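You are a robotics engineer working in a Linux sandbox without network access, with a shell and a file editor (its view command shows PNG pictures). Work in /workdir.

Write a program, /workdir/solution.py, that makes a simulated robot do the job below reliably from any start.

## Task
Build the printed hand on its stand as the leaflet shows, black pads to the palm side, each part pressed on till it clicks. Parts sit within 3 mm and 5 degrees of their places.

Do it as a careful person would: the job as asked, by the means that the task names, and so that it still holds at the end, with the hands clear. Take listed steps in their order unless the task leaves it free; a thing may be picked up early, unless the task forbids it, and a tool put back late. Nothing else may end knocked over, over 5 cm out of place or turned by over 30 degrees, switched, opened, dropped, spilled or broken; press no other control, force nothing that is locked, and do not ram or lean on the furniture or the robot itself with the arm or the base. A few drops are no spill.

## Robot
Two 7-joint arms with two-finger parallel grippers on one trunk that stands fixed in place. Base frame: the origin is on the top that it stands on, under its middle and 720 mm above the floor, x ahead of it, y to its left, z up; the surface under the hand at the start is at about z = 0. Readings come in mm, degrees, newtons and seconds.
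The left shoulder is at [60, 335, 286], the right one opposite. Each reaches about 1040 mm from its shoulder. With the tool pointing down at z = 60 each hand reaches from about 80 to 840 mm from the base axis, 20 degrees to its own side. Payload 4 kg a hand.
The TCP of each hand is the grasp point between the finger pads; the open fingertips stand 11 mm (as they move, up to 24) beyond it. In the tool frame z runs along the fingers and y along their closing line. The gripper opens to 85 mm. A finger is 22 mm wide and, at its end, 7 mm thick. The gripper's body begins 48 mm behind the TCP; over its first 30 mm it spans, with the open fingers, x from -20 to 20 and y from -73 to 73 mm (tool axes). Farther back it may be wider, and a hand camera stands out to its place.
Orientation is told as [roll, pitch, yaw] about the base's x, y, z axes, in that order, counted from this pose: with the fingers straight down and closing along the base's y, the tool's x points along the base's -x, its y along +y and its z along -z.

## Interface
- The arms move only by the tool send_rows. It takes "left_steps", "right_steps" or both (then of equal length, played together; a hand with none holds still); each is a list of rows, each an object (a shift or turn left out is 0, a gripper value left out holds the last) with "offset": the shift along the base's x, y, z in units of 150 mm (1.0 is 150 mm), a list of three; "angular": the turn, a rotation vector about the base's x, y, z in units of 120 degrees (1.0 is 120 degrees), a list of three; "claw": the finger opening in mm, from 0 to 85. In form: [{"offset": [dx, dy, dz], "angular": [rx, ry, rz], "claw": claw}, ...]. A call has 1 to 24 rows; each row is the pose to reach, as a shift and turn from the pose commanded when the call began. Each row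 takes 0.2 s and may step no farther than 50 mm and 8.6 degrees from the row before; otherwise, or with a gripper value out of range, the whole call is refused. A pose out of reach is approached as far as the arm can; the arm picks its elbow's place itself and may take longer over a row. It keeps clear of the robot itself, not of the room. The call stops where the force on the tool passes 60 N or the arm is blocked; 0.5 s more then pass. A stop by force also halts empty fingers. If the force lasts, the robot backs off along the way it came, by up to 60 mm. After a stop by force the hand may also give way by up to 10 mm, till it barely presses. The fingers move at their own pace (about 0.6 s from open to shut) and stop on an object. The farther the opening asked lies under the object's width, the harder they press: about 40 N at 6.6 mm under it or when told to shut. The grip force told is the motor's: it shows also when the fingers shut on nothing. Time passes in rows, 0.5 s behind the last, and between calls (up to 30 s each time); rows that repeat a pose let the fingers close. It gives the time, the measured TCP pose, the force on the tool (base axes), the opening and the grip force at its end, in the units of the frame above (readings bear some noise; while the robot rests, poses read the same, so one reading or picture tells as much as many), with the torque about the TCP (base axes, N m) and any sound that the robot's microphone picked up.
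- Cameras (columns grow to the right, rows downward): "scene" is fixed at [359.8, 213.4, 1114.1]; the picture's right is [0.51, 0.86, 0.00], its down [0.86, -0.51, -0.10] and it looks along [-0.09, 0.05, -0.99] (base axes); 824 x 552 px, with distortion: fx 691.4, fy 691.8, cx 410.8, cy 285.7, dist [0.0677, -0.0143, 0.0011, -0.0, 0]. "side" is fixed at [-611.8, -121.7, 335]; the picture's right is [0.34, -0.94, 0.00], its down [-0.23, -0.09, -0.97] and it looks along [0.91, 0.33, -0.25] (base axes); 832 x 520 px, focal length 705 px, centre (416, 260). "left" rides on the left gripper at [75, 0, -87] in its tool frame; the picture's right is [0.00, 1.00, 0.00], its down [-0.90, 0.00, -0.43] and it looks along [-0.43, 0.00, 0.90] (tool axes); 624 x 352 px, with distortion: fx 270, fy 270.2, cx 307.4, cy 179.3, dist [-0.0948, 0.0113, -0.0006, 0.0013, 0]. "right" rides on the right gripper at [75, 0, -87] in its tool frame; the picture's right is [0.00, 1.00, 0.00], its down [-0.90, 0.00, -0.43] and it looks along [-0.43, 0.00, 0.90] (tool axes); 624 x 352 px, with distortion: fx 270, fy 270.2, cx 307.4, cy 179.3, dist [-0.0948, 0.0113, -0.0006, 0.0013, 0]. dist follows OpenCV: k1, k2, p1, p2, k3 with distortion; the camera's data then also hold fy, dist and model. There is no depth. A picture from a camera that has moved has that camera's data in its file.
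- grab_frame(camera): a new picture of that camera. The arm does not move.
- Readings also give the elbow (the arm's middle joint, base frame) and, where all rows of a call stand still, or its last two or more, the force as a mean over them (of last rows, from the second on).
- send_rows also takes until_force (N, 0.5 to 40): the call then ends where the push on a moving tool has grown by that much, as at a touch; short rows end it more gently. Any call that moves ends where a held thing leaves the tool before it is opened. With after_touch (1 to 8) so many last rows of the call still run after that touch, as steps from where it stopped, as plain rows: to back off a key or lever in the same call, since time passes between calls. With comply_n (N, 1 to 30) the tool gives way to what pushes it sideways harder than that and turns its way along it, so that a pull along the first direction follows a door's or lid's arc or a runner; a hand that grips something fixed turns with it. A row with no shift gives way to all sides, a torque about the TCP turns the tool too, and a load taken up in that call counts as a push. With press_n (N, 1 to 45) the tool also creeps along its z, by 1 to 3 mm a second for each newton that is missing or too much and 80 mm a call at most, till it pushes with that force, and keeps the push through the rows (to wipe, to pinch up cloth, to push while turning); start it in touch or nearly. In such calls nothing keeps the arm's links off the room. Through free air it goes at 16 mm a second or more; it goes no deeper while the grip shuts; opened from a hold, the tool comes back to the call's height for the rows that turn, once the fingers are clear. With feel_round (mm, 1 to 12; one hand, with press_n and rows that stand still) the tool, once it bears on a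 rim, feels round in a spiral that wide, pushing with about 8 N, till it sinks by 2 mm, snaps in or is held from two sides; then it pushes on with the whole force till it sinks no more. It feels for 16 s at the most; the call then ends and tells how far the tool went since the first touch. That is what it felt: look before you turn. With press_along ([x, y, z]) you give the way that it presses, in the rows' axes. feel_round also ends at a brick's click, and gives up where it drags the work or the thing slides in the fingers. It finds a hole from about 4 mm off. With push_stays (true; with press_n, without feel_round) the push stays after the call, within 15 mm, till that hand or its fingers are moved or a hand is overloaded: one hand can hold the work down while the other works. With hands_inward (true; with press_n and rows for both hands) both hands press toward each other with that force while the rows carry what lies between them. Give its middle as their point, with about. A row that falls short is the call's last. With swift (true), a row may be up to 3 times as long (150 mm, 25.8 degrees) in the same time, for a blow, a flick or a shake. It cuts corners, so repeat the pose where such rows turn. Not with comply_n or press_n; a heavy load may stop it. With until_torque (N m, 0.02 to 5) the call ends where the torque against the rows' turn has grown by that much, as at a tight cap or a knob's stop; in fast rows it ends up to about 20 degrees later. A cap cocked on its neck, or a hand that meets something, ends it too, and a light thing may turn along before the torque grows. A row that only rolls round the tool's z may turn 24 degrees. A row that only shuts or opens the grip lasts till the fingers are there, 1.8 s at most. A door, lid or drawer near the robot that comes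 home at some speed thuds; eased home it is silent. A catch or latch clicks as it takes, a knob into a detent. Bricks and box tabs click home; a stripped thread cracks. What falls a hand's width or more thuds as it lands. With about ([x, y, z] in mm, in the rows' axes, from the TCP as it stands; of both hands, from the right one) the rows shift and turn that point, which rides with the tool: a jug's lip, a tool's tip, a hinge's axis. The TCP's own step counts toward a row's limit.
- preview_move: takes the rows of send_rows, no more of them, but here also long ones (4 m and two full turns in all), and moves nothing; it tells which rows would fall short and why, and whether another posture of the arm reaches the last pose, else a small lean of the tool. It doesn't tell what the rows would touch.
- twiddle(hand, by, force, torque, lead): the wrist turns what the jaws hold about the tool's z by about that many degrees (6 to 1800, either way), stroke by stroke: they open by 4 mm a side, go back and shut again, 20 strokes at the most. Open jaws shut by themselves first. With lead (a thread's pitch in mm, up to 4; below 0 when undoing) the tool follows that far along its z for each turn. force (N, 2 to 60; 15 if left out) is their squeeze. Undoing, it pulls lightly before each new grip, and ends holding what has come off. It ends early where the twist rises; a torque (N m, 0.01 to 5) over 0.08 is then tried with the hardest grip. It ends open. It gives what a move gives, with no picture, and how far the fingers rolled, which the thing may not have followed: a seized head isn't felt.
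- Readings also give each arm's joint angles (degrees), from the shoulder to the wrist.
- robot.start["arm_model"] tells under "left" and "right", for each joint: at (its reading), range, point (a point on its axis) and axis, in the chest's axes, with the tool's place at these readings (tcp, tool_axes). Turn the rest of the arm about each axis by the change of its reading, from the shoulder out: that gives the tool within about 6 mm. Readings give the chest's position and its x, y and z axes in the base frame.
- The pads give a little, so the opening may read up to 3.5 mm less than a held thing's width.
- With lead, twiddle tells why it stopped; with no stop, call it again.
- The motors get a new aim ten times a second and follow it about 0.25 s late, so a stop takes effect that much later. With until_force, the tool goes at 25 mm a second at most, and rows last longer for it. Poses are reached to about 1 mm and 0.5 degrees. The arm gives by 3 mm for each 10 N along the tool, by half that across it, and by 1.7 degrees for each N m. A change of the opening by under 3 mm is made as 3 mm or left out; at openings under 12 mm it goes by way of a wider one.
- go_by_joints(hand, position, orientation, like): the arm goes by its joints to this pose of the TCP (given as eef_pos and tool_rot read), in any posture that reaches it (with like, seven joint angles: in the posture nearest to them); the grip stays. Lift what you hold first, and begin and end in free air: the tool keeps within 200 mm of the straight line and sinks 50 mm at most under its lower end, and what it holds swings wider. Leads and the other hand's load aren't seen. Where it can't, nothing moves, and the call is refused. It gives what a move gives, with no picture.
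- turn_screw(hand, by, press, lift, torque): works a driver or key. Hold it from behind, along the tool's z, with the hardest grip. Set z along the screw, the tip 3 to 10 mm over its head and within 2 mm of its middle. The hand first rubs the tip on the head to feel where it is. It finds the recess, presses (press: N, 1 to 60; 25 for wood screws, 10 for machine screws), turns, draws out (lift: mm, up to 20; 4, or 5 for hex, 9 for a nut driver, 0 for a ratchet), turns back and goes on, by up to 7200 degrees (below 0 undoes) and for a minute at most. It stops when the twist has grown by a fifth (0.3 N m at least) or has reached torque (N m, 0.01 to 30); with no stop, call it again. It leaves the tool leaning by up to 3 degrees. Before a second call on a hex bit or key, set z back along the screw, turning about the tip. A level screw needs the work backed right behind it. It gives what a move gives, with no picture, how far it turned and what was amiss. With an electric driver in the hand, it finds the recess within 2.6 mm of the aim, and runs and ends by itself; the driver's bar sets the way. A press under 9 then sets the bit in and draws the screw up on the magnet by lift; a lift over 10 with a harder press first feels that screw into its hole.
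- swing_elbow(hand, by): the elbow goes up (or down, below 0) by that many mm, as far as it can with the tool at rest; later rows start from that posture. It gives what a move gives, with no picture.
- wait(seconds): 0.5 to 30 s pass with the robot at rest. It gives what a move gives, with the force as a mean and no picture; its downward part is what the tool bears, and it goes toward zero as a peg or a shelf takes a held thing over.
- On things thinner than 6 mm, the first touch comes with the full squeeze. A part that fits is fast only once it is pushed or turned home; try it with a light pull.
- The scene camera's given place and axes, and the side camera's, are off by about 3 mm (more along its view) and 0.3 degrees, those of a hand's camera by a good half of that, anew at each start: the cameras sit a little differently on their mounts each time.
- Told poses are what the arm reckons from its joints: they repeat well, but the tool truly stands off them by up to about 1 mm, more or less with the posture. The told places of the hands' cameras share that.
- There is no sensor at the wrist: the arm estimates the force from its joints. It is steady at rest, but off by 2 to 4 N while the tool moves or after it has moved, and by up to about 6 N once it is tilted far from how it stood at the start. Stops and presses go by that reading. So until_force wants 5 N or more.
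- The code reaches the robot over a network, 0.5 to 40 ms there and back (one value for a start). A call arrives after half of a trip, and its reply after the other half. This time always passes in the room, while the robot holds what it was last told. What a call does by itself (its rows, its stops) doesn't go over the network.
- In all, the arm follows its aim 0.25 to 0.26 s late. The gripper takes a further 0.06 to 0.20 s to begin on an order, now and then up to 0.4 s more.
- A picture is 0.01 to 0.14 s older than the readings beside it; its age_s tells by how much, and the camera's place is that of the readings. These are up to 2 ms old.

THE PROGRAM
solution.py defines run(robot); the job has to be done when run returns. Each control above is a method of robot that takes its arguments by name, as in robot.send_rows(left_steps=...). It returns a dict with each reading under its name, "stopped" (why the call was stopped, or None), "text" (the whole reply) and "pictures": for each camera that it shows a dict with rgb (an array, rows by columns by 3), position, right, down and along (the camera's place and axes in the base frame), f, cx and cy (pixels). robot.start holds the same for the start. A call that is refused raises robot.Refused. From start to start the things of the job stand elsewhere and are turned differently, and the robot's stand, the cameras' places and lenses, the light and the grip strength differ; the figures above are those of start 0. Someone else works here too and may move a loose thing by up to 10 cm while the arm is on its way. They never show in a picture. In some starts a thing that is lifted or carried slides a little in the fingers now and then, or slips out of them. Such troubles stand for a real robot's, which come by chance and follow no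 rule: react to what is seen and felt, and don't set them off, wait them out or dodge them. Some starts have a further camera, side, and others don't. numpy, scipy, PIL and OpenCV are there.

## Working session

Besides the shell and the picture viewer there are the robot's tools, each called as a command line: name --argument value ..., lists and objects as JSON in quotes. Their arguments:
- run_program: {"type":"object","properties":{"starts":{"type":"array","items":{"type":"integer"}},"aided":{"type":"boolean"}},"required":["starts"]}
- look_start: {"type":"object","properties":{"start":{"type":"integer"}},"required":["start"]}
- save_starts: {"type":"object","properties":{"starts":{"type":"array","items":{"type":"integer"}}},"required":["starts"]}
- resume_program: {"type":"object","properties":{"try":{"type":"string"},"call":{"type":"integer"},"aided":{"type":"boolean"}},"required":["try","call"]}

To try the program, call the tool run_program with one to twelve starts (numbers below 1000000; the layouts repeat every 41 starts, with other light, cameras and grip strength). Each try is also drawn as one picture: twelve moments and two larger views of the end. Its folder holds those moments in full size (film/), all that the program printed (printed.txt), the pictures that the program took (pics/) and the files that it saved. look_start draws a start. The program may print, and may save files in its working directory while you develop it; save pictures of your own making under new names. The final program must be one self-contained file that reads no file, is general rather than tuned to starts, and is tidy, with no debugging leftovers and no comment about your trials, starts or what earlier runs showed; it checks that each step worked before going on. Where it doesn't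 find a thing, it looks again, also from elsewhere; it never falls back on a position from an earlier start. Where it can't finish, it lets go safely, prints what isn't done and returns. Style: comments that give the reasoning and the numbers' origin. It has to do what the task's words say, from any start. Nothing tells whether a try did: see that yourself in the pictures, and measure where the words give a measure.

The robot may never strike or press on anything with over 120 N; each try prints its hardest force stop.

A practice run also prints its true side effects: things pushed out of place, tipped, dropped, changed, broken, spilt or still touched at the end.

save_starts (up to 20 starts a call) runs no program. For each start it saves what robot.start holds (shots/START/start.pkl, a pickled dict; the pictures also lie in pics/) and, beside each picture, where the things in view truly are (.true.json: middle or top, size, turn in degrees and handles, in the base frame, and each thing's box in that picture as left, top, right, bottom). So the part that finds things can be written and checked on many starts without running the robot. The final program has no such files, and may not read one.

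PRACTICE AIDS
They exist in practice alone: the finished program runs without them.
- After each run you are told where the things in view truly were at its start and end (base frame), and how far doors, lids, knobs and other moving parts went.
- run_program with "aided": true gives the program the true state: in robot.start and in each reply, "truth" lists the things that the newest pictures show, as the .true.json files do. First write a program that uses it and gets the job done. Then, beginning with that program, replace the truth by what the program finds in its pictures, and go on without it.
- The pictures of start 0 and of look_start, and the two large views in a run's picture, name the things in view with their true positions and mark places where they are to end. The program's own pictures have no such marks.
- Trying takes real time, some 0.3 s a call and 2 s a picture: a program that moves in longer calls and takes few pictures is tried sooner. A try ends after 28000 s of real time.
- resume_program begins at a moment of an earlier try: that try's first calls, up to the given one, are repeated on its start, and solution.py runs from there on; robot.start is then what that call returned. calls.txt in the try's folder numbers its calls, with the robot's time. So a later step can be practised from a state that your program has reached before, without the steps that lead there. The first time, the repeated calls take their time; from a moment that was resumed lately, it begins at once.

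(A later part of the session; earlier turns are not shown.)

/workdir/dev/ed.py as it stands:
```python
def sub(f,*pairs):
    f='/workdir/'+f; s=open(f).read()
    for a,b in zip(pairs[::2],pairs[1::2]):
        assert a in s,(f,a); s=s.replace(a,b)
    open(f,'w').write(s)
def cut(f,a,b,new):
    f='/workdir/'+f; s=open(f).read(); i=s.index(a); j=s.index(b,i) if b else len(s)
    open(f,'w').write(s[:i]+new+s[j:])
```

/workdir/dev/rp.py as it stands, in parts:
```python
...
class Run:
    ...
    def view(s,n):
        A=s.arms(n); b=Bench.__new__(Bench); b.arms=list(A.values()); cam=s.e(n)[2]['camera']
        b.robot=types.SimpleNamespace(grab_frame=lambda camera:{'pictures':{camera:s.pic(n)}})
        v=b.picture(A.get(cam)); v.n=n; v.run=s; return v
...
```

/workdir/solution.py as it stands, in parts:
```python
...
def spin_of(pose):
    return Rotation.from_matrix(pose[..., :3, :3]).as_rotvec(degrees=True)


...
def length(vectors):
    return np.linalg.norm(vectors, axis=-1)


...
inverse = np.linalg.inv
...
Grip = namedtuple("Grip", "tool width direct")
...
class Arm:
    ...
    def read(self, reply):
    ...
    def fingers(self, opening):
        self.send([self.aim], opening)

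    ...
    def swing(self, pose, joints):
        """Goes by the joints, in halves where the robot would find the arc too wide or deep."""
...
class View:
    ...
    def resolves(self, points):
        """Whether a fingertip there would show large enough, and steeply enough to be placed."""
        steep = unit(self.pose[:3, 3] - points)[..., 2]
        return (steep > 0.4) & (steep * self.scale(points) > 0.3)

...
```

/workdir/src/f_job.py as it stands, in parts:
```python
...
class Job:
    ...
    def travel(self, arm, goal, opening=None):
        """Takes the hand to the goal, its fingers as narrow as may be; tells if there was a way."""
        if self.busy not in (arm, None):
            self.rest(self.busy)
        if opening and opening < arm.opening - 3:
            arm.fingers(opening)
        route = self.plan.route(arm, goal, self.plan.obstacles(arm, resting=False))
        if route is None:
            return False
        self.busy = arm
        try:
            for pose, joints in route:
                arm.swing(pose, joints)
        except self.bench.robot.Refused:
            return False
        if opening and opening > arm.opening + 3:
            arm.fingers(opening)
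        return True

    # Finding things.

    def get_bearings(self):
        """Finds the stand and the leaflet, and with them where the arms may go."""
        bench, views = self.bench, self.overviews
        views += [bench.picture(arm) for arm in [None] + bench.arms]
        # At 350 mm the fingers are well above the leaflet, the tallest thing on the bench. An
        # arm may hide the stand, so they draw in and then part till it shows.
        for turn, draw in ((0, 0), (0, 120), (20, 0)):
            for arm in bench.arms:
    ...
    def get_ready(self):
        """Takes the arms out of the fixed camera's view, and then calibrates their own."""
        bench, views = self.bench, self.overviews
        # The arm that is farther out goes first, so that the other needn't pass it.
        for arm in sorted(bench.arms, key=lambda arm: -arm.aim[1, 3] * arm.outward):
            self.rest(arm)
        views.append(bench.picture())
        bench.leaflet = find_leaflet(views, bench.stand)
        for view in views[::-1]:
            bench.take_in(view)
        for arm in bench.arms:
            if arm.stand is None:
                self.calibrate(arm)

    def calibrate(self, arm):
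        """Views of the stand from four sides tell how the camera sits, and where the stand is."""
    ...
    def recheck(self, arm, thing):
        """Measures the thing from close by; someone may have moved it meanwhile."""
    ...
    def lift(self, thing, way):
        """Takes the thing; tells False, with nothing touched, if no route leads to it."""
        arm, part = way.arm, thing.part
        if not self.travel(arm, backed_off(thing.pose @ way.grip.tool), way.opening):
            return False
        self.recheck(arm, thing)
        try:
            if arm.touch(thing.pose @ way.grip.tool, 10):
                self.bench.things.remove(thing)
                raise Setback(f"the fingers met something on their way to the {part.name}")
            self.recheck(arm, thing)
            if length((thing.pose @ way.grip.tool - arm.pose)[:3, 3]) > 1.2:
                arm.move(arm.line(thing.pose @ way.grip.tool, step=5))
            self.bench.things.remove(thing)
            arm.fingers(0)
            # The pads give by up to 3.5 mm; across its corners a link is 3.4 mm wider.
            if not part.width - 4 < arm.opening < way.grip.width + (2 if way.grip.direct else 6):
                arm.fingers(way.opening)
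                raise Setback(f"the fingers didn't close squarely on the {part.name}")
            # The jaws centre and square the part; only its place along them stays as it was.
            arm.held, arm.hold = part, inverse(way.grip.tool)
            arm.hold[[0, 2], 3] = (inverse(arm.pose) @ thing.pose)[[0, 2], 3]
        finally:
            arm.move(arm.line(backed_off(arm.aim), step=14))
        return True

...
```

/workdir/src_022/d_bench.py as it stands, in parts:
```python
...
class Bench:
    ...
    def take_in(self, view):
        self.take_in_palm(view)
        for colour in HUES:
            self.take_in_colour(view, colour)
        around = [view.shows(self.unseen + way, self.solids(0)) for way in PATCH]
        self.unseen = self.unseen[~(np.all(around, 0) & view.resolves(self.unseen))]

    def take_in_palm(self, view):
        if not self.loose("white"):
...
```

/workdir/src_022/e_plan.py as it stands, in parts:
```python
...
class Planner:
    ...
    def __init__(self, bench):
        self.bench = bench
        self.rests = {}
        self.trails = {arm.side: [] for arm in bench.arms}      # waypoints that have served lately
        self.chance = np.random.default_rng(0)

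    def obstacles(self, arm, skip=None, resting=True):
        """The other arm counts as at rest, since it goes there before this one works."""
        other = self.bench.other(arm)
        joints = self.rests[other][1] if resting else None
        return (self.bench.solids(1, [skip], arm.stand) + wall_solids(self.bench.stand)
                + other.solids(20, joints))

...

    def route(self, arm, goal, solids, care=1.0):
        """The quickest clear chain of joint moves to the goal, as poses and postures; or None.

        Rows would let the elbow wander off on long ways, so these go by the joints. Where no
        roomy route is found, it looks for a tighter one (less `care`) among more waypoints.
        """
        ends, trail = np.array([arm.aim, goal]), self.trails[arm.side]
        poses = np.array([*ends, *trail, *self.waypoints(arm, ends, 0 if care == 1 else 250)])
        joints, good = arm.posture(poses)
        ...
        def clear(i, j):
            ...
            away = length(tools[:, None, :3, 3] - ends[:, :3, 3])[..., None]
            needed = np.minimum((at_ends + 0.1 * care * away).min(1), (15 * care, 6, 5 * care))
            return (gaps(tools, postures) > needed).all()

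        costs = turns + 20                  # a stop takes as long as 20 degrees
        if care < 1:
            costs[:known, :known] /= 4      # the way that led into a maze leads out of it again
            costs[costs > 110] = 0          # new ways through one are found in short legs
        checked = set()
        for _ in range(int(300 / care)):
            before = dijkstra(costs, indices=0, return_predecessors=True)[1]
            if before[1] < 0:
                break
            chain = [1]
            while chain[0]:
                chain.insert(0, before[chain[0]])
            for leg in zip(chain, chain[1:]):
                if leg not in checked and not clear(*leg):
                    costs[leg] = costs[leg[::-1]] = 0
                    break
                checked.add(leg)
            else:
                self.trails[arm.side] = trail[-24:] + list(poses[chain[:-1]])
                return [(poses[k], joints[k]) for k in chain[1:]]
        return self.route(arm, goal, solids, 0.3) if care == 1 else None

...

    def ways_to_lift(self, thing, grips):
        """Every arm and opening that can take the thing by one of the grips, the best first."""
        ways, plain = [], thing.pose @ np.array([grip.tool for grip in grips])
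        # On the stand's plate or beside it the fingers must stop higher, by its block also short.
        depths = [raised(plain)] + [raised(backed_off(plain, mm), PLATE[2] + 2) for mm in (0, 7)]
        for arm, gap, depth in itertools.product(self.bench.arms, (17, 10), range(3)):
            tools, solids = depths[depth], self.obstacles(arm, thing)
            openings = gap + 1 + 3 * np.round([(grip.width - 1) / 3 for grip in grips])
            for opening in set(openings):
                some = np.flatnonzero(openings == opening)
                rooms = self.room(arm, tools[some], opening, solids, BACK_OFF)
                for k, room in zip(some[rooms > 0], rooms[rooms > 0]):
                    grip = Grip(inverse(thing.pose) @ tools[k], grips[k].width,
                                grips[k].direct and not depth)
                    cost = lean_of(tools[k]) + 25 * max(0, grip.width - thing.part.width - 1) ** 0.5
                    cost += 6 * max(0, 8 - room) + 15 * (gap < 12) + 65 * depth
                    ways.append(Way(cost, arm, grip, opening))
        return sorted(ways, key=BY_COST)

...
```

```bash
cd /workdir; export OMP_NUM_THREADS=1 OPENBLAS_NUM_THREADS=1; cat > /tmp/e6.py <<'EOF'
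import sys; sys.path.insert(0,'dev')
from ed import *
sub('src/e_plan.py',
'def route(self, arm, goal, solids, care=1.0):','def route(self, arm, goal, solids, refused=(), care=1.0):',
'''        checked = set()
''','''        for leg in refused:
            costs[np.ix_(*np.abs(leg[:, None] - joints).max(2) < 8)] = 0
        checked = set()
''',
'self.route(arm, goal, solids, 0.3)','self.route(arm, goal, solids, refused, 0.3)',
'''        self.chance = np.random.default_rng(0)
''','''        self.tried = []     # part, arm and tool pose of each grip that has been gone for
        self.chance = np.random.default_rng(0)
''',
'''    def ways_to_lift(self, thing, grips):
''','''    def failures(self, part, arm, tool):
        """How often much the same grip has come to nothing, since the part is still there."""
        changes = [inverse(tool) @ old for *who, old in self.tried if who == [part, arm]]
        return sum(length(each[:3, 3]) < 20 and length(spin_of(each)) < 20 for each in changes)

    def ways_to_lift(self, thing, grips):
''',
'''                    grip = Grip(inverse(thing.pose) @ tools[k], grips[k].width,
                                grips[k].direct and not depth)
''','''                    failures = self.failures(thing.part, arm, tools[k])
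                    grip = Grip(inverse(thing.pose) @ tools[k], grips[k].width,
                                grips[k].direct and not depth and not failures)
''',
'+ 65 * depth\n','+ 65 * depth + 150 * failures\n')
cut('src/f_job.py','        route = self.plan.route(arm, goal, self.plan.obstacles(arm, resting=False))','\n    # Finding things.',
'''        # The robot has its own idea of a clear way; a leg that it refuses is planned round.
        solids, refused = self.plan.obstacles(arm, resting=False), []
        while len(refused) < 4 and (route := self.plan.route(arm, goal, solids, refused)):
            self.busy = arm
            try:
                for pose, joints in route:
                    arm.swing(pose, joints)
            except self.bench.robot.Refused:
                refused.append(np.array([arm.joints, joints]))
                continue
            if opening and opening > arm.opening + 3:
                arm.fingers(opening)
            return True
        return False
''')
sub('src/f_job.py',
'''        self.recheck(arm, thing)
        try:
''','''        self.recheck(arm, thing)
        self.plan.tried.append((part, arm, thing.pose @ way.grip.tool))
        try:
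''',
'''                self.calibrate(arm)
''','''                self.calibrate(arm)
        views.clear()
''')
sub('src/d_bench.py',
'''view.resolves(self.unseen))]
''','''view.resolves(self.unseen))]
        view.channels.clear()       # things keep their views, and these would take 5 MB each
''')
EOF
python /tmp/e6.py; cd dev; cat > slips.py <<'EOF'
from rp import *
for d in sorted(glob.glob('/workdir/runs/0*')):
    if not os.path.exists(d+'/log.pkl') or '_PALM=' in open(d+'/solution.py').read() or d.split('/')[-1]<'010': continue
    L=pickle.load(open(d+'/log.pkl','rb'))
    for i,e in enumerate(L):
        if isinstance(e[3],dict) and 'left the tool' in str(e[3].get('stopped')):
            s='left' if 'left hand' in e[3]['stopped'] else 'right'; p=np.array(e[3][s+'_eef_pos']); name=e[5][s][4]
            q=next(x[3] for x in L[i-1::-1] if isinstance(x[3],dict) and s+'_eef_pos' in x[3])
            T=next((x[3]['T'][TN[name]] for x in L[i+2:] if x[1]=='grab_frame' and TN[name] in x[3]['T']),None) if name else None
            if T: print(d[-11:],e[1][:2],name,'dt%.1f'%(e[3]['clock']-q['clock']),'went%.0f'%length(p-q[s+'_eef_pos']),'z%.0f'%p[2],'roll%.0f'%length((p-T['centre'])[:2]),T.get('tilt',0))
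EOF
python slips.py
```

```text
/015_start0 go long orange link dt5.1 went148 z152 roll4 0
/015_start0 go long blue link dt2.0 went10 z109 roll3 0
/015_start0 go short blue link dt4.0 went68 z146 roll140 91
015_start12 go short orange link dt3.6 went256 z222 roll140 92
015_start14 go short green link dt4.4 went369 z449 roll139 91
015_start17 go short blue link dt0.7 went0 z132 roll1 0
018_start21 go thumb tip dt1.3 went61 z118 roll20 90
018_start21 go short blue link dt2.4 went164 z195 roll37 91
018_start22 go long green link dt1.9 went71 z149 roll26 91
018_start27 se palm dt1.1 went52 z134 roll22 0
018_start54 se long orange link dt1.4 went56 z97 roll2 0
018_start56 go thumb link dt2.7 went75 z162 roll2 0
018_start56 go short yellow link dt4.7 went203 z181 roll326 92
```

```bash
cd /workdir && ls && ls dev && wc -l src/*
```

```text
dev
pics
runs
shots
solution.py
src
src_015
src_019
src_020
src_022
start0
v
base.py
build.py
cam.py
drop.py
dry.py
ed.py
f.sh
fake.py
held.py
hook.py
lay.py
lie.py
mk.sh
montage.py
pm.py
resid.py
rp.py
seq.py
slips.py
smoke.py
sol.py
solution_019.py
solution_020.py
solution_022.py
stands.json
surv.py
t01.py
t1.py
t10.py
t11.py
t12.py
t13.py
t14.py
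t15.py
t18.py
t2.py
t25.py
t3.py
t37.py
t4.py
t5.py
t56.py
t6.py
t7.py
t8.py
t9.py
why.py
  222 src/a_model.py
  141 src/a_parts.py
  202 src/b_arm.py
  367 src/c_sight.py
  202 src/d_bench.py
  337 src/e_plan.py
  380 src/f_job.py
 1851 total
```

```bash
cd /workdir && cat src/a_model.py src/a_parts.py src/b_arm.py
```

```text
"""Builds the printed hand on its stand, in the leaflet's order.

The fixed camera finds the stand, the leaflet and most parts. The hand cameras
are calibrated on the stand and then tell the parts apart and find their pads.
Each part is gripped across its pad, measured in the fingers and pressed on
till it clicks. A part that can't be gripped that way where it is (too near the
robot, hemmed in, fallen over) is first stood on a free spot of the table.

Lengths are in mm, angles in degrees, forces in N; poses are 4 x 4 matrices.
"""
import copy
import itertools
from collections import Counter, namedtuple
from operator import attrgetter

import cv2
import numpy as np
from scipy.ndimage import map_coordinates
from scipy.sparse.csgraph import dijkstra
from scipy.spatial.transform import Rotation


class Setback(Exception):
    """A step didn't work; it is worth looking afresh and trying again."""


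class DeadEnd(Exception):
    """Trying again won't help."""


# ---------------------------------------------------------------------- poses

def shift(x=0.0, y=0.0, z=0.0):
    pose = np.eye(4)
    pose[:3, 3] = x, y, z
    return pose


def spin(vector):
    pose = np.eye(4)
    pose[:3, :3] = cv2.Rodrigues(np.radians(np.asarray(vector, float)))[0]
    return pose


def spin_of(pose):
    return Rotation.from_matrix(pose[..., :3, :3]).as_rotvec(degrees=True)


def flat(x=0.0, y=0.0, yaw=0.0):
    return shift(x, y) @ spin([0, 0, yaw])


def yaw_of(pose):
    return np.degrees(np.arctan2(pose[..., 1, 0], pose[..., 0, 0]))


def lean_of(tool):
    """How far the fingers are from pointing straight down."""
    return np.degrees(np.arccos(np.clip(-tool[..., 2, 2], -1, 1)))


def wrap(angle):
    return (angle + 180) % 360 - 180


def moved(pose, points):
    """Points (n, 3) carried by one pose or by a stack of poses."""
    return np.asarray(points) @ np.swapaxes(pose[..., :3, :3], -1, -2) + pose[..., None, :3, 3]


def between(start, goal, share):
    pose = spin(share * spin_of(goal @ inverse(start))) @ start
    pose[:3, 3] = start[:3, 3] + share * (goal[:3, 3] - start[:3, 3])
    return pose


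def camera_pose(picture):
    pose = np.eye(4)
    pose[:3] = np.transpose([picture[key] for key in ("right", "down", "along", "position")])
    return pose


def length(vectors):
    return np.linalg.norm(vectors, axis=-1)


def unit(vectors):
    return vectors / np.maximum(length(vectors), 1e-9)[..., None]


inverse = np.linalg.inv
BY_COST = attrgetter("cost")
SQUARE = np.array([(-1, -1, 1), (-1, 1, 1), (1, -1, 1), (1, 1, 1)], float)
DOWN = np.diag([-1.0, 1.0, -1.0, 1.0])      # the tool at roll = pitch = yaw = 0


# ------------------------------------------------------------------ obstacles

Solid = namedtuple("Solid", "pose half skin")     # a box, grown all round by its skin


def box(pose, low, high, skin=0.0):
    low, high = np.array(low, float), np.array(high, float)
    return Solid(pose @ shift(*(low + high) / 2), (high - low) / 2, skin)


def rod(start, end, radius):
    along = np.array(end, float) - start
    pose = shift(*start)
    pose[:3, :3] = Rotation.align_vectors([unit(along)], [[0, 0, 1]])[0].as_matrix()
    return box(pose, (0, 0, 0), (0, 0, length(along)), radius)


def corners(xs, ys, zs):
    return np.array(list(itertools.product(xs, ys, zs)), float)


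def distance(points, solids):
    """How far each point is from the nearest solid; below zero inside one."""
    points = np.asarray(points, np.float32)
    columns = np.ascontiguousarray(points.reshape(-1, 3).T)
    nearest = np.full(columns.shape[1], 1e4, np.float32)
    for pose, half, skin in solids:
        pose = pose.astype(np.float32)
        out = np.abs(pose[:3, :3].T @ (columns - pose[:3, 3:])) - half.astype(np.float32)[:, None]
        gap = np.sqrt((np.maximum(out, 0) ** 2).sum(0)) + np.minimum(out.max(0), 0)
        nearest = np.minimum(nearest, gap - np.float32(skin))
    return nearest.reshape(points.shape[:-1])


def screened(points, eye, solids):
    """Which of the points have a solid between them and the eye."""
    if not solids:
        return np.zeros(len(points), bool)
    poses, halves, skins = (np.array(column) for column in zip(*solids))
    backs, bounds = inverse(poses), (halves + skins[:, None])[:, None]
    start = moved(backs, [eye])
    way = moved(backs, points) - start + 1e-9
    near, far = (-bounds - start) / way, (bounds - start) / way
    enter = np.minimum(near, far).max(2, initial=0)
    leave = np.maximum(near, far).min(2, initial=1)
    # Where a line of sight crosses a solid's bounds, some of its points are tried on the shape.
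    k, n = np.nonzero(enter < leave)
    tried = start[k] + np.linspace(enter[k, n], leave[k, n], 7).T[:, 1:-1, None] * way[k, n, None]
    hit = length(np.maximum(np.abs(tried) - halves[k, None], 0)).min(1) <= skins[k]
    return np.isin(np.arange(len(points)), n[hit])


def trunk_solids(skin):
    """The mast between the arms: foot, cross plate, leaning tube and head (measured)."""
    base = np.eye(4)
    return [rod((0, 0, 0), (0, 0, 45), 50 + skin),
            box(base, (-115, -28, 85), (74, 28, 110), skin),
            box(base, (-115, -36, 85), (-45, 36, 122), skin),
            rod((0, 0, 110), (-170, 0, 760), 20 + skin),
            box(base, (-205, -55, 760), (-125, 55, 850), skin)]


# The stand is screwed to the bench, so the furniture is told in its frame: x to
# the thumb's side, y away from the PALM SIDE label. All measured in pictures.
TABLE_LOW, TABLE_HIGH = np.array([-650, -330]), np.array([650, 470])
PLATE = np.array([65, 45, 8])       # a top corner of the stand's plate
SEAT_HEIGHT = 26.0                  # top of its black block
# The leaflet's sloping board, told from the middle of the ground that it stands on.
BOARD = shift(0, -19, 135) @ spin([60, 0, 0])
BOARD_HALF = np.array([210, 151, 0])


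def wall_solids(stand):
    """Pegboard wall, the spools hanging on it and the side wall, with 35 mm to spare."""
    return [box(stand, (-2000, 478, -100), (2000, 900, 2000), 35),
            box(stand, (-700, 390, 490), (560, 900, 900), 20),
            box(stand, (1010, -2000, -100), (1500, 2000, 2000), 35)]


def stand_solids(stand, skin):
    """The plate, the block and its peg."""
    return [box(stand, PLATE * (-1, -1, 0), PLATE, skin),
            box(stand, (-30, -18, 0), (30, 18, SEAT_HEIGHT), skin),
            box(stand, (-11, -7, 0), (11, 7, 41), skin)]


def ground_at(stand, point):
    """The height of what a loose thing rests on there: the bench or the stand's plate."""
    return PLATE[2] * (np.abs(moved(inverse(stand), [point])[0, :2]) < PLATE[:2]).all()


def leaflet_solids(leaflet, skin):
    """The board, and three steps that fill the room of its prop."""
    return ([box(leaflet @ BOARD, -BOARD_HALF - (0, 0, 5), BOARD_HALF, skin)]
            + [box(leaflet, (-210, y, 0), (210, 97, z), skin)
               for y, z in ((-70, 40), (-30, 110), (20, 195))])


def finger_reach(opening):
    """The fingers swing on 57 mm links, so their tips draw back as they open."""
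    return min(24.0, np.sqrt(57.2 ** 2 - (opening / 2 - 4.9) ** 2) - 32)


def finger_solids(tool, opening):
    """The fingers and their links, as they stand in their own camera's way."""
    y, tip = opening / 2, finger_reach(opening)
    solids = []
    for side in (tool, tool @ spin([0, 0, 180])):
        link = side @ shift(0, y, tip - 36) @ spin([30, 0, 0])
        solids += [box(side, (-12, y - 1, tip - 50), (12, y + 14, tip + 1)),
                   box(link, (-20, -3, -60), (20, 30, 0)),
                   box(side, (-20, 10, -70), (20, 60, tip - 50))]
    return solids


def gripper_balls(opening):
    """Balls (x, y, z, radius) in the tool frame that fill out the hand, as measured."""
    y, tip = opening / 2, finger_reach(opening)
    finger = [(x, y + 3.5, tip - 3.5, 3.8) for x in (-7.5, 0, 7.5)]
    finger += [(x, y + 6.5, tip - z, 6.5) for x in (-4.5, 4.5) for z in (12, 22, 32)]
    finger += [(x, y + 8, tip - 45, 8) for x in (-11, 11)]
    finger += [(0, y + 20, tip - 51, 14), (0, 42 + y / 2, tip - 68, 15), (0, 60, tip - 90, 16),
               (0, 8 + y / 2, -48, 19), (0, 20, -72, 22), (63, 28, -152, 23)]
    middle = [(0, 0, -z, 40) for z in range(112, 290, 32)]
    middle += [(82, 0, -97, 23), (55, 0, -110, 13), (63, 0, -152, 23), (-43, 0, -100, 23)]
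    return np.array(finger + [(x, -y, z, r) for x, y, z, r in finger] + middle, float)
# ---------------------------------------------------------------------- parts
# A part's frame lies in the mouth of its socket: z up, x to the thumb's side,
# the black pad towards -y. Sizes were measured in close pictures.

PEG = 10.0          # height of the small pegs
HALF = 9.5          # half the width of a link or fingertip
PAD_MIDDLE = 13.0   # the grip's middle, beyond the TCP: 11 mm short of the fingers' ends
LEANS = 0, 15, -15, 30, -30, 45, -45, 58, -58       # of the hand, about its closing line

# A convex piece of a thing's picture. Its rim is brighter inside (sign 1) or darker (-1), and
# doesn't show within the pieces in `hidden`. A flat one only shows from the side it is `facing`.
Piece = namedtuple("Piece", "corners sign hidden facing", defaults=((), None))
# A grip's tool pose is told in the part's frame. A direct one also serves to press the part on.
Grip = namedtuple("Grip", "tool width direct")


def rounded(half_x, half_y, radius, z):
    """A level rectangle with rounded corners."""
    return np.vstack([corners(np.array([-1, 1]) * (half_x - radius * (1 - np.cos(angle))),
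                              np.array([-1, 1]) * (half_y - radius * (1 - np.sin(angle))), [z])
                      for angle in np.linspace(0, np.pi / 2, 5)])


def grip_at(x, z, yaw, lean):
    return shift(x, 0, z) @ spin([0, 0, yaw]) @ spin([0, lean, 0]) @ DOWN @ shift(z=-PAD_MIDDLE)


# The plate's rounded rim shows 2 mm under its top. Its sides can shine like that top, so its
# near edges are left out.
LABEL = Piece(corners((-20, 20), [-17.5], (11, 22)), 1, facing=(0, -1, 0.2))
STAND = [Piece(SQUARE * (PLATE - (0, 0, 2)), 1, [Piece(SQUARE * (PLATE - (2, 2, 8)), 1)]),
         Piece(np.vstack([rounded(28, 17, 8, 6), rounded(28, 17, 8, SEAT_HEIGHT)]), -1, [LABEL])]


class Part:
    """A link or a fingertip."""
    width = 2 * HALF    # between the fingers
    socket = PEG        # how far it sinks onto its peg
    hover = 65          # carried this far over its seat, it clears the tallest link
    play = (0.4, 0.3, 2, 0.3, 0.5, 0.5)     # in the jaws, along and about its own axes

    def __init__(self, name, colour, step, height, pegged, under, peg):
        self.name, self.colour, self.step = name, colour, step
        self.under = under              # the part whose peg it goes onto
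        self.seat = shift(*peg) @ (under.seat if under else np.eye(4))      # in the stand's frame
        self.height, self.pegged = height, pegged
        self.top = height - PEG if pegged else height
        self.middle = np.array([0, 0, self.top / 2 + 3 * pegged])
        self.pieces = self.outline()
        self.grips = self.ways_to_grip()

    def outline(self):
        """Its coloured body and peg, then the pad and the two steel pins that have no colour."""
        circle = 3.2 * np.exp(1j * np.radians(range(0, 360, 45)))
        pad = corners((-5.6, 5.6), (-9.3, -10), (4, self.top - (4 if self.pegged else 8.5)))
        marks = [Piece(pad, -1, facing=(0, -1, 0))]
        marks += [Piece(np.c_[np.full(8, side * HALF), circle.real, 5 + circle.imag], -1,
                        facing=(side, 0, 0)) for side in (1, -1)]
        foot = rounded(HALF, HALF, 5.5, 0)
        if not self.pegged:
            dome = [rounded(*np.cos(a) * np.array([9.1, 9.1, 5.5]), self.top - 10 * (1 - np.sin(a)))
                    for a in np.radians([0, 25, 50, 75])]
            return [Piece(np.vstack([foot] + dome), 1, marks)] + marks
        body = Piece(np.vstack([foot, rounded(9, 9, 5.5, self.top - 1.3),
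                                rounded(7.7, 7.7, 4.5, self.top)]), 1)
        key = np.array([(-5.2, 3.7), (5.2, 3.7), (3.2, -3.7), (-3.2, -3.7)])
        peg = Piece(np.vstack([np.c_[key * size, np.full(4, self.top + z)]
                               for size, z in ((1, 0), (1, PEG - 2.5), (0.68, PEG))]), 1)
        return [body._replace(hidden=[peg] + marks), peg._replace(hidden=[body])] + marks

    def ways_to_grip(self):
        """Only an upright grip across the pad is direct: it fits between the built fingers."""
        z = max(14, (self.top - 9) * self.pegged)       # the fingers end above its foot
        return [self.grip(grip_at(0, z, yaw, lean), lean == 0 and yaw % 180 == 0)
                for yaw in range(0, 360, 15) for lean in LEANS]

    def grip(self, tool, direct=False):
        body = np.vstack([piece.corners for piece in self.pieces if piece.sign > 0])
        return Grip(tool, 2 * np.abs(moved(inverse(tool), body)[:, 1]).max(), direct)

    def solids(self, pose, skin):
        body = box(pose, (-4.5, -4.5, 3), (4.5, 4.5, self.top - 4), 5 + skin)
        peg = box(pose, (-5.2, -3.7, self.top), (5.2, 3.7, self.height), skin)
        return [body, peg] if self.pegged else [body]

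    def balls(self):
        return np.array([(0, 0, z, 11) for z in np.linspace(8, self.height - 10, 3)])


class Palm(Part):
    """The palm: a slab on a narrow wrist, with a ledge for the thumb."""
    TOP, LEDGE = 84.0, 40.0
    width, socket, hover = 26, 15, 42
    play = (1.5, 0.4, 2, 0.4, 2, 1)

    def __init__(self):
        super().__init__("palm", "white", 2, self.TOP + PEG, True, None, (0, 0, SEAT_HEIGHT))

    def outline(self):
        """Its upward faces are brighter than what is round them; its upper pad is black."""
        body = Piece(corners((-47, 48), (-14, 14), (self.LEDGE - 1, self.TOP)), 1)
        return [Piece(corners((-47, 47), (-13, 13), [self.TOP]), 1),
                Piece(corners((47, 75), (-13, 13), [self.LEDGE]), 1, [body]),
                Piece(corners((-38, 38), [-13.5], (60, 77)), -1, facing=(0, -1, 0))]

    def ways_to_grip(self):
        """Pressing on wants a grip over the socket; the others only serve to fetch it."""
        ways = [(0, 0), (0, 15), (0, -15), (25, 0), (-25, 0)]
        ways += [(33 * side, lean * side) for side in (1, -1) for lean in (20, 40, 60)]
        return [Grip(grip_at(x, self.TOP - 13, 0, lean) @ flat(yaw=yaw), self.width, x == 0)
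                for x, lean in ways for yaw in (0, 180)]

    def solids(self, pose, skin):
        return [box(pose, (-47, -13, 0), (47, 13, self.TOP), skin),
                box(pose, (47, -13, 20), (75, 13, self.LEDGE), skin),
                box(pose, (-41, -4, self.TOP), (41, 4, self.height), skin),
                box(pose, (58, -4, self.LEDGE), (69, 4, self.LEDGE + PEG), skin)]

    def balls(self):
        return np.array([(x, 0, z, 18) for z, xs in ((14, (-14, 14)), (42, (-32, 0, 32)),
                                                     (36, [60]), (72, (-34, 0, 34))) for x in xs])


def parts_of_the_hand():
    """All parts by the leaflet's steps (step 1 is the stand); within a step, the lowest first."""
    palm = Palm()
    thumb = Part("thumb link", "red", 3, 44, True, palm, (63.7, 0, Palm.LEDGE))
    parts = [palm, thumb, Part("thumb tip", "red", 4, 29, False, thumb, (0, 0, thumb.top))]
    # Per finger: its peg along the palm; the heights of long link, short link and tip.
    for colour, x, heights in (("orange", 35.25, (48, 35, 25)), ("blue", 11.75, (52, 38, 26)),
                               ("green", -11.75, (49, 36, 25)), ("yellow", -35.25, (41, 31, 23))):
        under, peg = palm, (x, 0, Palm.TOP)
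        names = f"long {colour} link", f"short {colour} link", f"{colour} fingertip"
        for step, name, height in zip((5, 6, 7), names, heights):
            parts.append(Part(name, colour, step, height, step < 7, under, peg))
            under, peg = parts[-1], (0, 0, parts[-1].top)
    return sorted(parts, key=lambda part: (part.step, part.seat[2, 3] + part.height))


PARTS = parts_of_the_hand()
PALM = PARTS[0]
# ----------------------------------------------------------------------- arms

ROW_MM, ROW_DEGREES = 45.0, 8.2     # a little under what one row may step
JOINT_SPARE = np.array([8, 8, 8, 2.5, 8, 4, 8])     # the elbow's stop limits the near reach


class Arm:
    """One arm: its kinematics, and the calls that move it."""

    def __init__(self, robot, side):
        self.robot, self.side = robot, side
        model = robot.start["arm_model"][side]
        chest = shift(*robot.start["chest position"])
        chest[:3, :3] = np.transpose(robot.start["chest axes"])
        self.zero, self.limits = np.array(model["at"]), np.array(model["range"])
        self.points = moved(chest, model["point"])
        self.axes = unit(np.array(model["axis"]) @ chest[:3, :3].T)
        tool = shift(*model["tcp"])
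        tool[:3, :3] = Rotation.from_matrix(np.transpose(model["tool_axes"])).as_matrix()
        self.tool = chest @ tool
        self.base = self.points[0] * (1, 1, 0)
        self.outward = np.sign(self.base[1])
        self.mount = np.eye(4)      # how the hand camera truly sits on its told place
        self.stand = None           # the stand where this arm's own readings put it
        self.held, self.hold = None, np.eye(4)  # the part in the fingers; its pose in the tool
        self.sounds = []
        self.read(robot.start)
        self.aim = self.pose        # the pose last commanded, which rows count from
        self.camera = inverse(self.pose) @ camera_pose(robot.start["pictures"][side])

    def read(self, reply):
        self.pose = shift(*reply[self.side + "_eef_pos"])
        turned = Rotation.from_euler("xyz", reply[self.side + "_tool_rot"], degrees=True)
        self.pose[:3, :3] = turned.as_matrix() @ DOWN[:3, :3]
        self.joints = np.array(reply[self.side + "_joint angles"], float)
        self.opening = reply[self.side + "_grip_width"]
        if reply.get("heard"):
            self.sounds.append(str(reply["heard"]))

    # Kinematics, each for a stack of postures or poses at once.

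    def forward(self, joints):
        """Tool poses, and a point on each joint's axis and its direction."""
        frames = np.tile(np.eye(4), (len(joints), 1, 1))
        points, axes = [], []
        for angle, point, axis in zip(np.radians(joints - self.zero).T, self.points, self.axes):
            points.append(frames[:, :3, :3] @ point + frames[:, :3, 3])
            axes.append(frames[:, :3, :3] @ axis)
            step = np.tile(np.eye(4), (len(joints), 1, 1))
            step[:, :3, :3] = Rotation.from_rotvec(angle[:, None] * axis).as_matrix()
            step[:, :3, 3] = point - step[:, :3, :3] @ point
            frames = frames @ step
        return frames @ self.tool, np.stack(points, 1), np.stack(axes, 1)

    def follow(self, joints, goals, rounds=2):
        """The postures that rows lead to: the robot moves its joints as little as it can."""
        for turn in range(rounds + 1):
            tools, points, axes = self.forward(joints)
            # 300 mm count as much as one radian.
            turns = spin_of(goals[:, :3, :3] @ tools[:, :3, :3].transpose(0, 2, 1))
            miss = np.c_[(goals - tools)[:, :3, 3] / 300, np.radians(turns)]
            if turn == rounds:
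                break
            slopes = np.concatenate([np.cross(axes, tools[:, None, :3, 3] - points) / 300, axes], 2)
            normal = slopes.transpose(0, 2, 1) @ slopes + 1e-4 * np.eye(6)
            change = np.degrees(slopes @ np.linalg.solve(normal, miss[..., None]))[..., 0]
            joints = joints + change / np.maximum(1, np.abs(change).max(1, keepdims=True) / 20)
        inside = np.minimum(joints - self.limits[:, 0], self.limits[:, 1] - joints) > JOINT_SPARE
        # Under 18 degrees at the elbow the arm is all but stretched out.
        return joints, inside.all(1) & (length(miss) < 0.01) & (joints[:, 3] > 18)

    def polar(self, poses):
        """Poses as bearing, radius and height about the arm's base, wrist twist and lean (two)."""
        out = poses[:, :3, 3] - self.base
        bearing = np.degrees(np.arctan2(out[:, 1], out[:, 0]))
        back = Rotation.from_euler("z", -bearing[:, None], degrees=True)
        axes = back.as_matrix() @ poses[:, :3, :3]
        lean = (unit(np.cross([0, 0, -1], axes[:, :, 2]))
                * np.arccos(np.clip(-axes[:, 2, 2], -1, 1))[:, None])
        twist = yaw_of(Rotation.from_rotvec(-lean).as_matrix() @ axes)
        return np.c_[bearing, length(out[:, :2]), out[:, 2], twist, np.degrees(lean[:, :2])]

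    def unpolar(self, polar):
        about = Rotation.from_euler("z", polar[:, :1], degrees=True)
        lean = Rotation.from_rotvec(np.c_[polar[:, 4:], 0 * polar[:, 0]], degrees=True)
        twist = Rotation.from_euler("z", polar[:, 3:4] + 180, degrees=True)
        poses = np.tile(np.eye(4), (len(polar), 1, 1))
        poses[:, :3, :3] = (about * lean * twist).as_matrix() @ DOWN[:3, :3]
        poses[:, :3, 3] = self.base + about.apply(polar[:, [1, 1, 2]] * (1, 0, 1))
        return poses

    def posture(self, goals):
        """Elbow-up postures for these poses, and which of the poses are in reach."""
        polar = self.polar(goals)
        hand = self.axes[0, 2]      # the two arms count their joints as mirror images
        joints = np.tile([0.0, 25, 0, 95, 0, 60, 0], (len(goals), 1))
        joints[:, 0], joints[:, 6] = hand * polar[:, 0], hand * polar[:, 3]
        first = self.polar(self.forward(joints)[0])
        first[:, [0, 3]] = polar[:, [0, 3]]
        for share in np.linspace(0, 1, 7):
            joints, good = self.follow(joints, self.unpolar(first + share * (polar - first)),
                                       4 if share == 1 else 1)
        return joints, good & (np.abs(polar[:, [0, 3]]) < 167).all(1)

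    def link_balls(self, joints):
        """Balls along the upper arm (clear of its own shoulder) and the forearm."""
        points = self.forward(joints)[1]
        shoulder, elbow, wrist = points[:, 1], points[:, 3], points[:, 5]
        middles = [shoulder + k * (elbow - shoulder) for k in (0.45, 0.6, 0.8, 1)]
        middles += [elbow + k * (wrist - elbow) for k in (0.25, 0.5, 0.75, 1)]
        return np.stack(middles, 1), np.array([50, 50, 58, 74, 56, 46, 46, 56])

    def solids(self, skin, joints=None):
        """The moving links as obstacles, for the other arm or for a line of sight."""
        tools, points, _ = self.forward((self.joints if joints is None else joints)[None])
        tool, (shoulder, elbow, wrist) = tools[0], points[0, [1, 3, 5]]
        return [rod(shoulder, elbow, 64 + skin), rod(elbow, wrist, 58 + skin),
                rod(wrist, moved(tool, [(0, 0, -110)])[0], 42 + skin),
                box(tool, (-20, -73, -100), (20, 73, 24), skin),
                box(tool, (-58, -48, -172), (100, 48, -80), skin)]

    def pillar(self, skin):
        """The fixed column, its connector box behind, and the shoulder on top."""
        return [rod(self.base, self.base + (0, 0, 250), 47 + skin),
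                box(shift(*self.base), (-68, -35, 0), (0, 35, 108), skin),
                rod(self.base + (0, 0, 265), self.base + (0, 0, 286), 68 + skin)]

    # Moving.

    def line(self, goal, start=None, step=ROW_MM):
        start = self.aim if start is None else start
        rows = max(length((goal - start)[:3, 3]) / step,
                   length(spin_of(goal @ inverse(start))) / ROW_DEGREES, 1)
        return [between(start, goal, k) for k in np.linspace(0, 1, int(np.ceil(rows)) + 1)[1:]]

    def send(self, poses, opening=None, **options):
        """Runs through the poses, one a row. Tells why it ended early, if it did."""
        for first in range(0, len(poses), 24):
            rows = [{"offset": ((pose - self.aim)[:3, 3] / 150).tolist(),
                     "angular": (spin_of(pose @ inverse(self.aim)) / 120).tolist()}
                    for pose in poses[first:first + 24]]
            if opening is not None:
                rows[0]["claw"] = float(opening)
            reply = self.robot.send_rows(**{self.side + "_steps": rows}, **options)
            self.read(reply)
            ended = reply["stopped"] or next((key for key in reply if "out of reach" in key), None)
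            last = poses[first:first + 24][-1]
            if ended or "press_n" in options:
                self.aim = self.pose
                return ended
            if length((last - self.pose)[:3, 3]) > 4:   # after a press, the arm's give is lost
                last = self.pose
            # Each move ends some 0.4 mm off by chance. Leaning a little towards the readings
            # averages that out, and with it what was lost of the aim at the last stop.
            if last is not self.aim:
                self.aim = between(last, self.pose, 0.3)
        return None

    def move(self, poses, opening=None):
        ended = self.send(poses, opening)
        if ended:
            raise Setback(ended)

    def touch(self, goal, force, step=5):
        """Goes slowly towards the goal; tells whether it met something on the way."""
        ended = self.send(self.line(goal, step=step), until_force=force)
        if ended and "as much as was asked" not in ended:
            raise Setback(ended)
        return bool(ended)

    def press(self, force, seconds, **options):
        """Pushes straight down, whichever way the tool leans."""
        return self.send([self.aim] * round(seconds * 5), press_n=force, press_along=[0, 0, -1],
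                         **options)

    def fingers(self, opening):
        self.send([self.aim], opening)

    def holding(self):
        """Fingers that are told to shut close up as soon as the part is gone."""
        return self.held is not None and self.opening > 5

    def clicked(self):
        return any("snap" in sound or "click" in sound for sound in self.sounds)

    def swing(self, pose, joints):
        """Goes by the joints, in halves where the robot would find the arc too wide or deep."""
        postures = np.linspace(self.joints, joints, 9)
        tools = self.forward(postures)[0]
        places = tools[:, :3, 3]
        if (length(places - np.linspace(places[0], places[-1], 9)).max() > 160
                or places[:, 2].min() < places[[0, -1], 2].min() - 35):
            self.swing(tools[4], postures[4])
            return self.swing(pose, joints)
        turned = Rotation.from_matrix((pose @ DOWN)[:3, :3]).as_euler("xyz", degrees=True)
        reply = self.robot.go_by_joints(hand=self.side, position=pose[:3, 3].tolist(),
                                        orientation=turned.tolist(), like=joints.tolist())
        self.read(reply)
        self.aim = self.pose
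        if reply["stopped"]:
            raise Setback(reply["stopped"])
        self.aim = between(pose, self.pose, 0.3)
```

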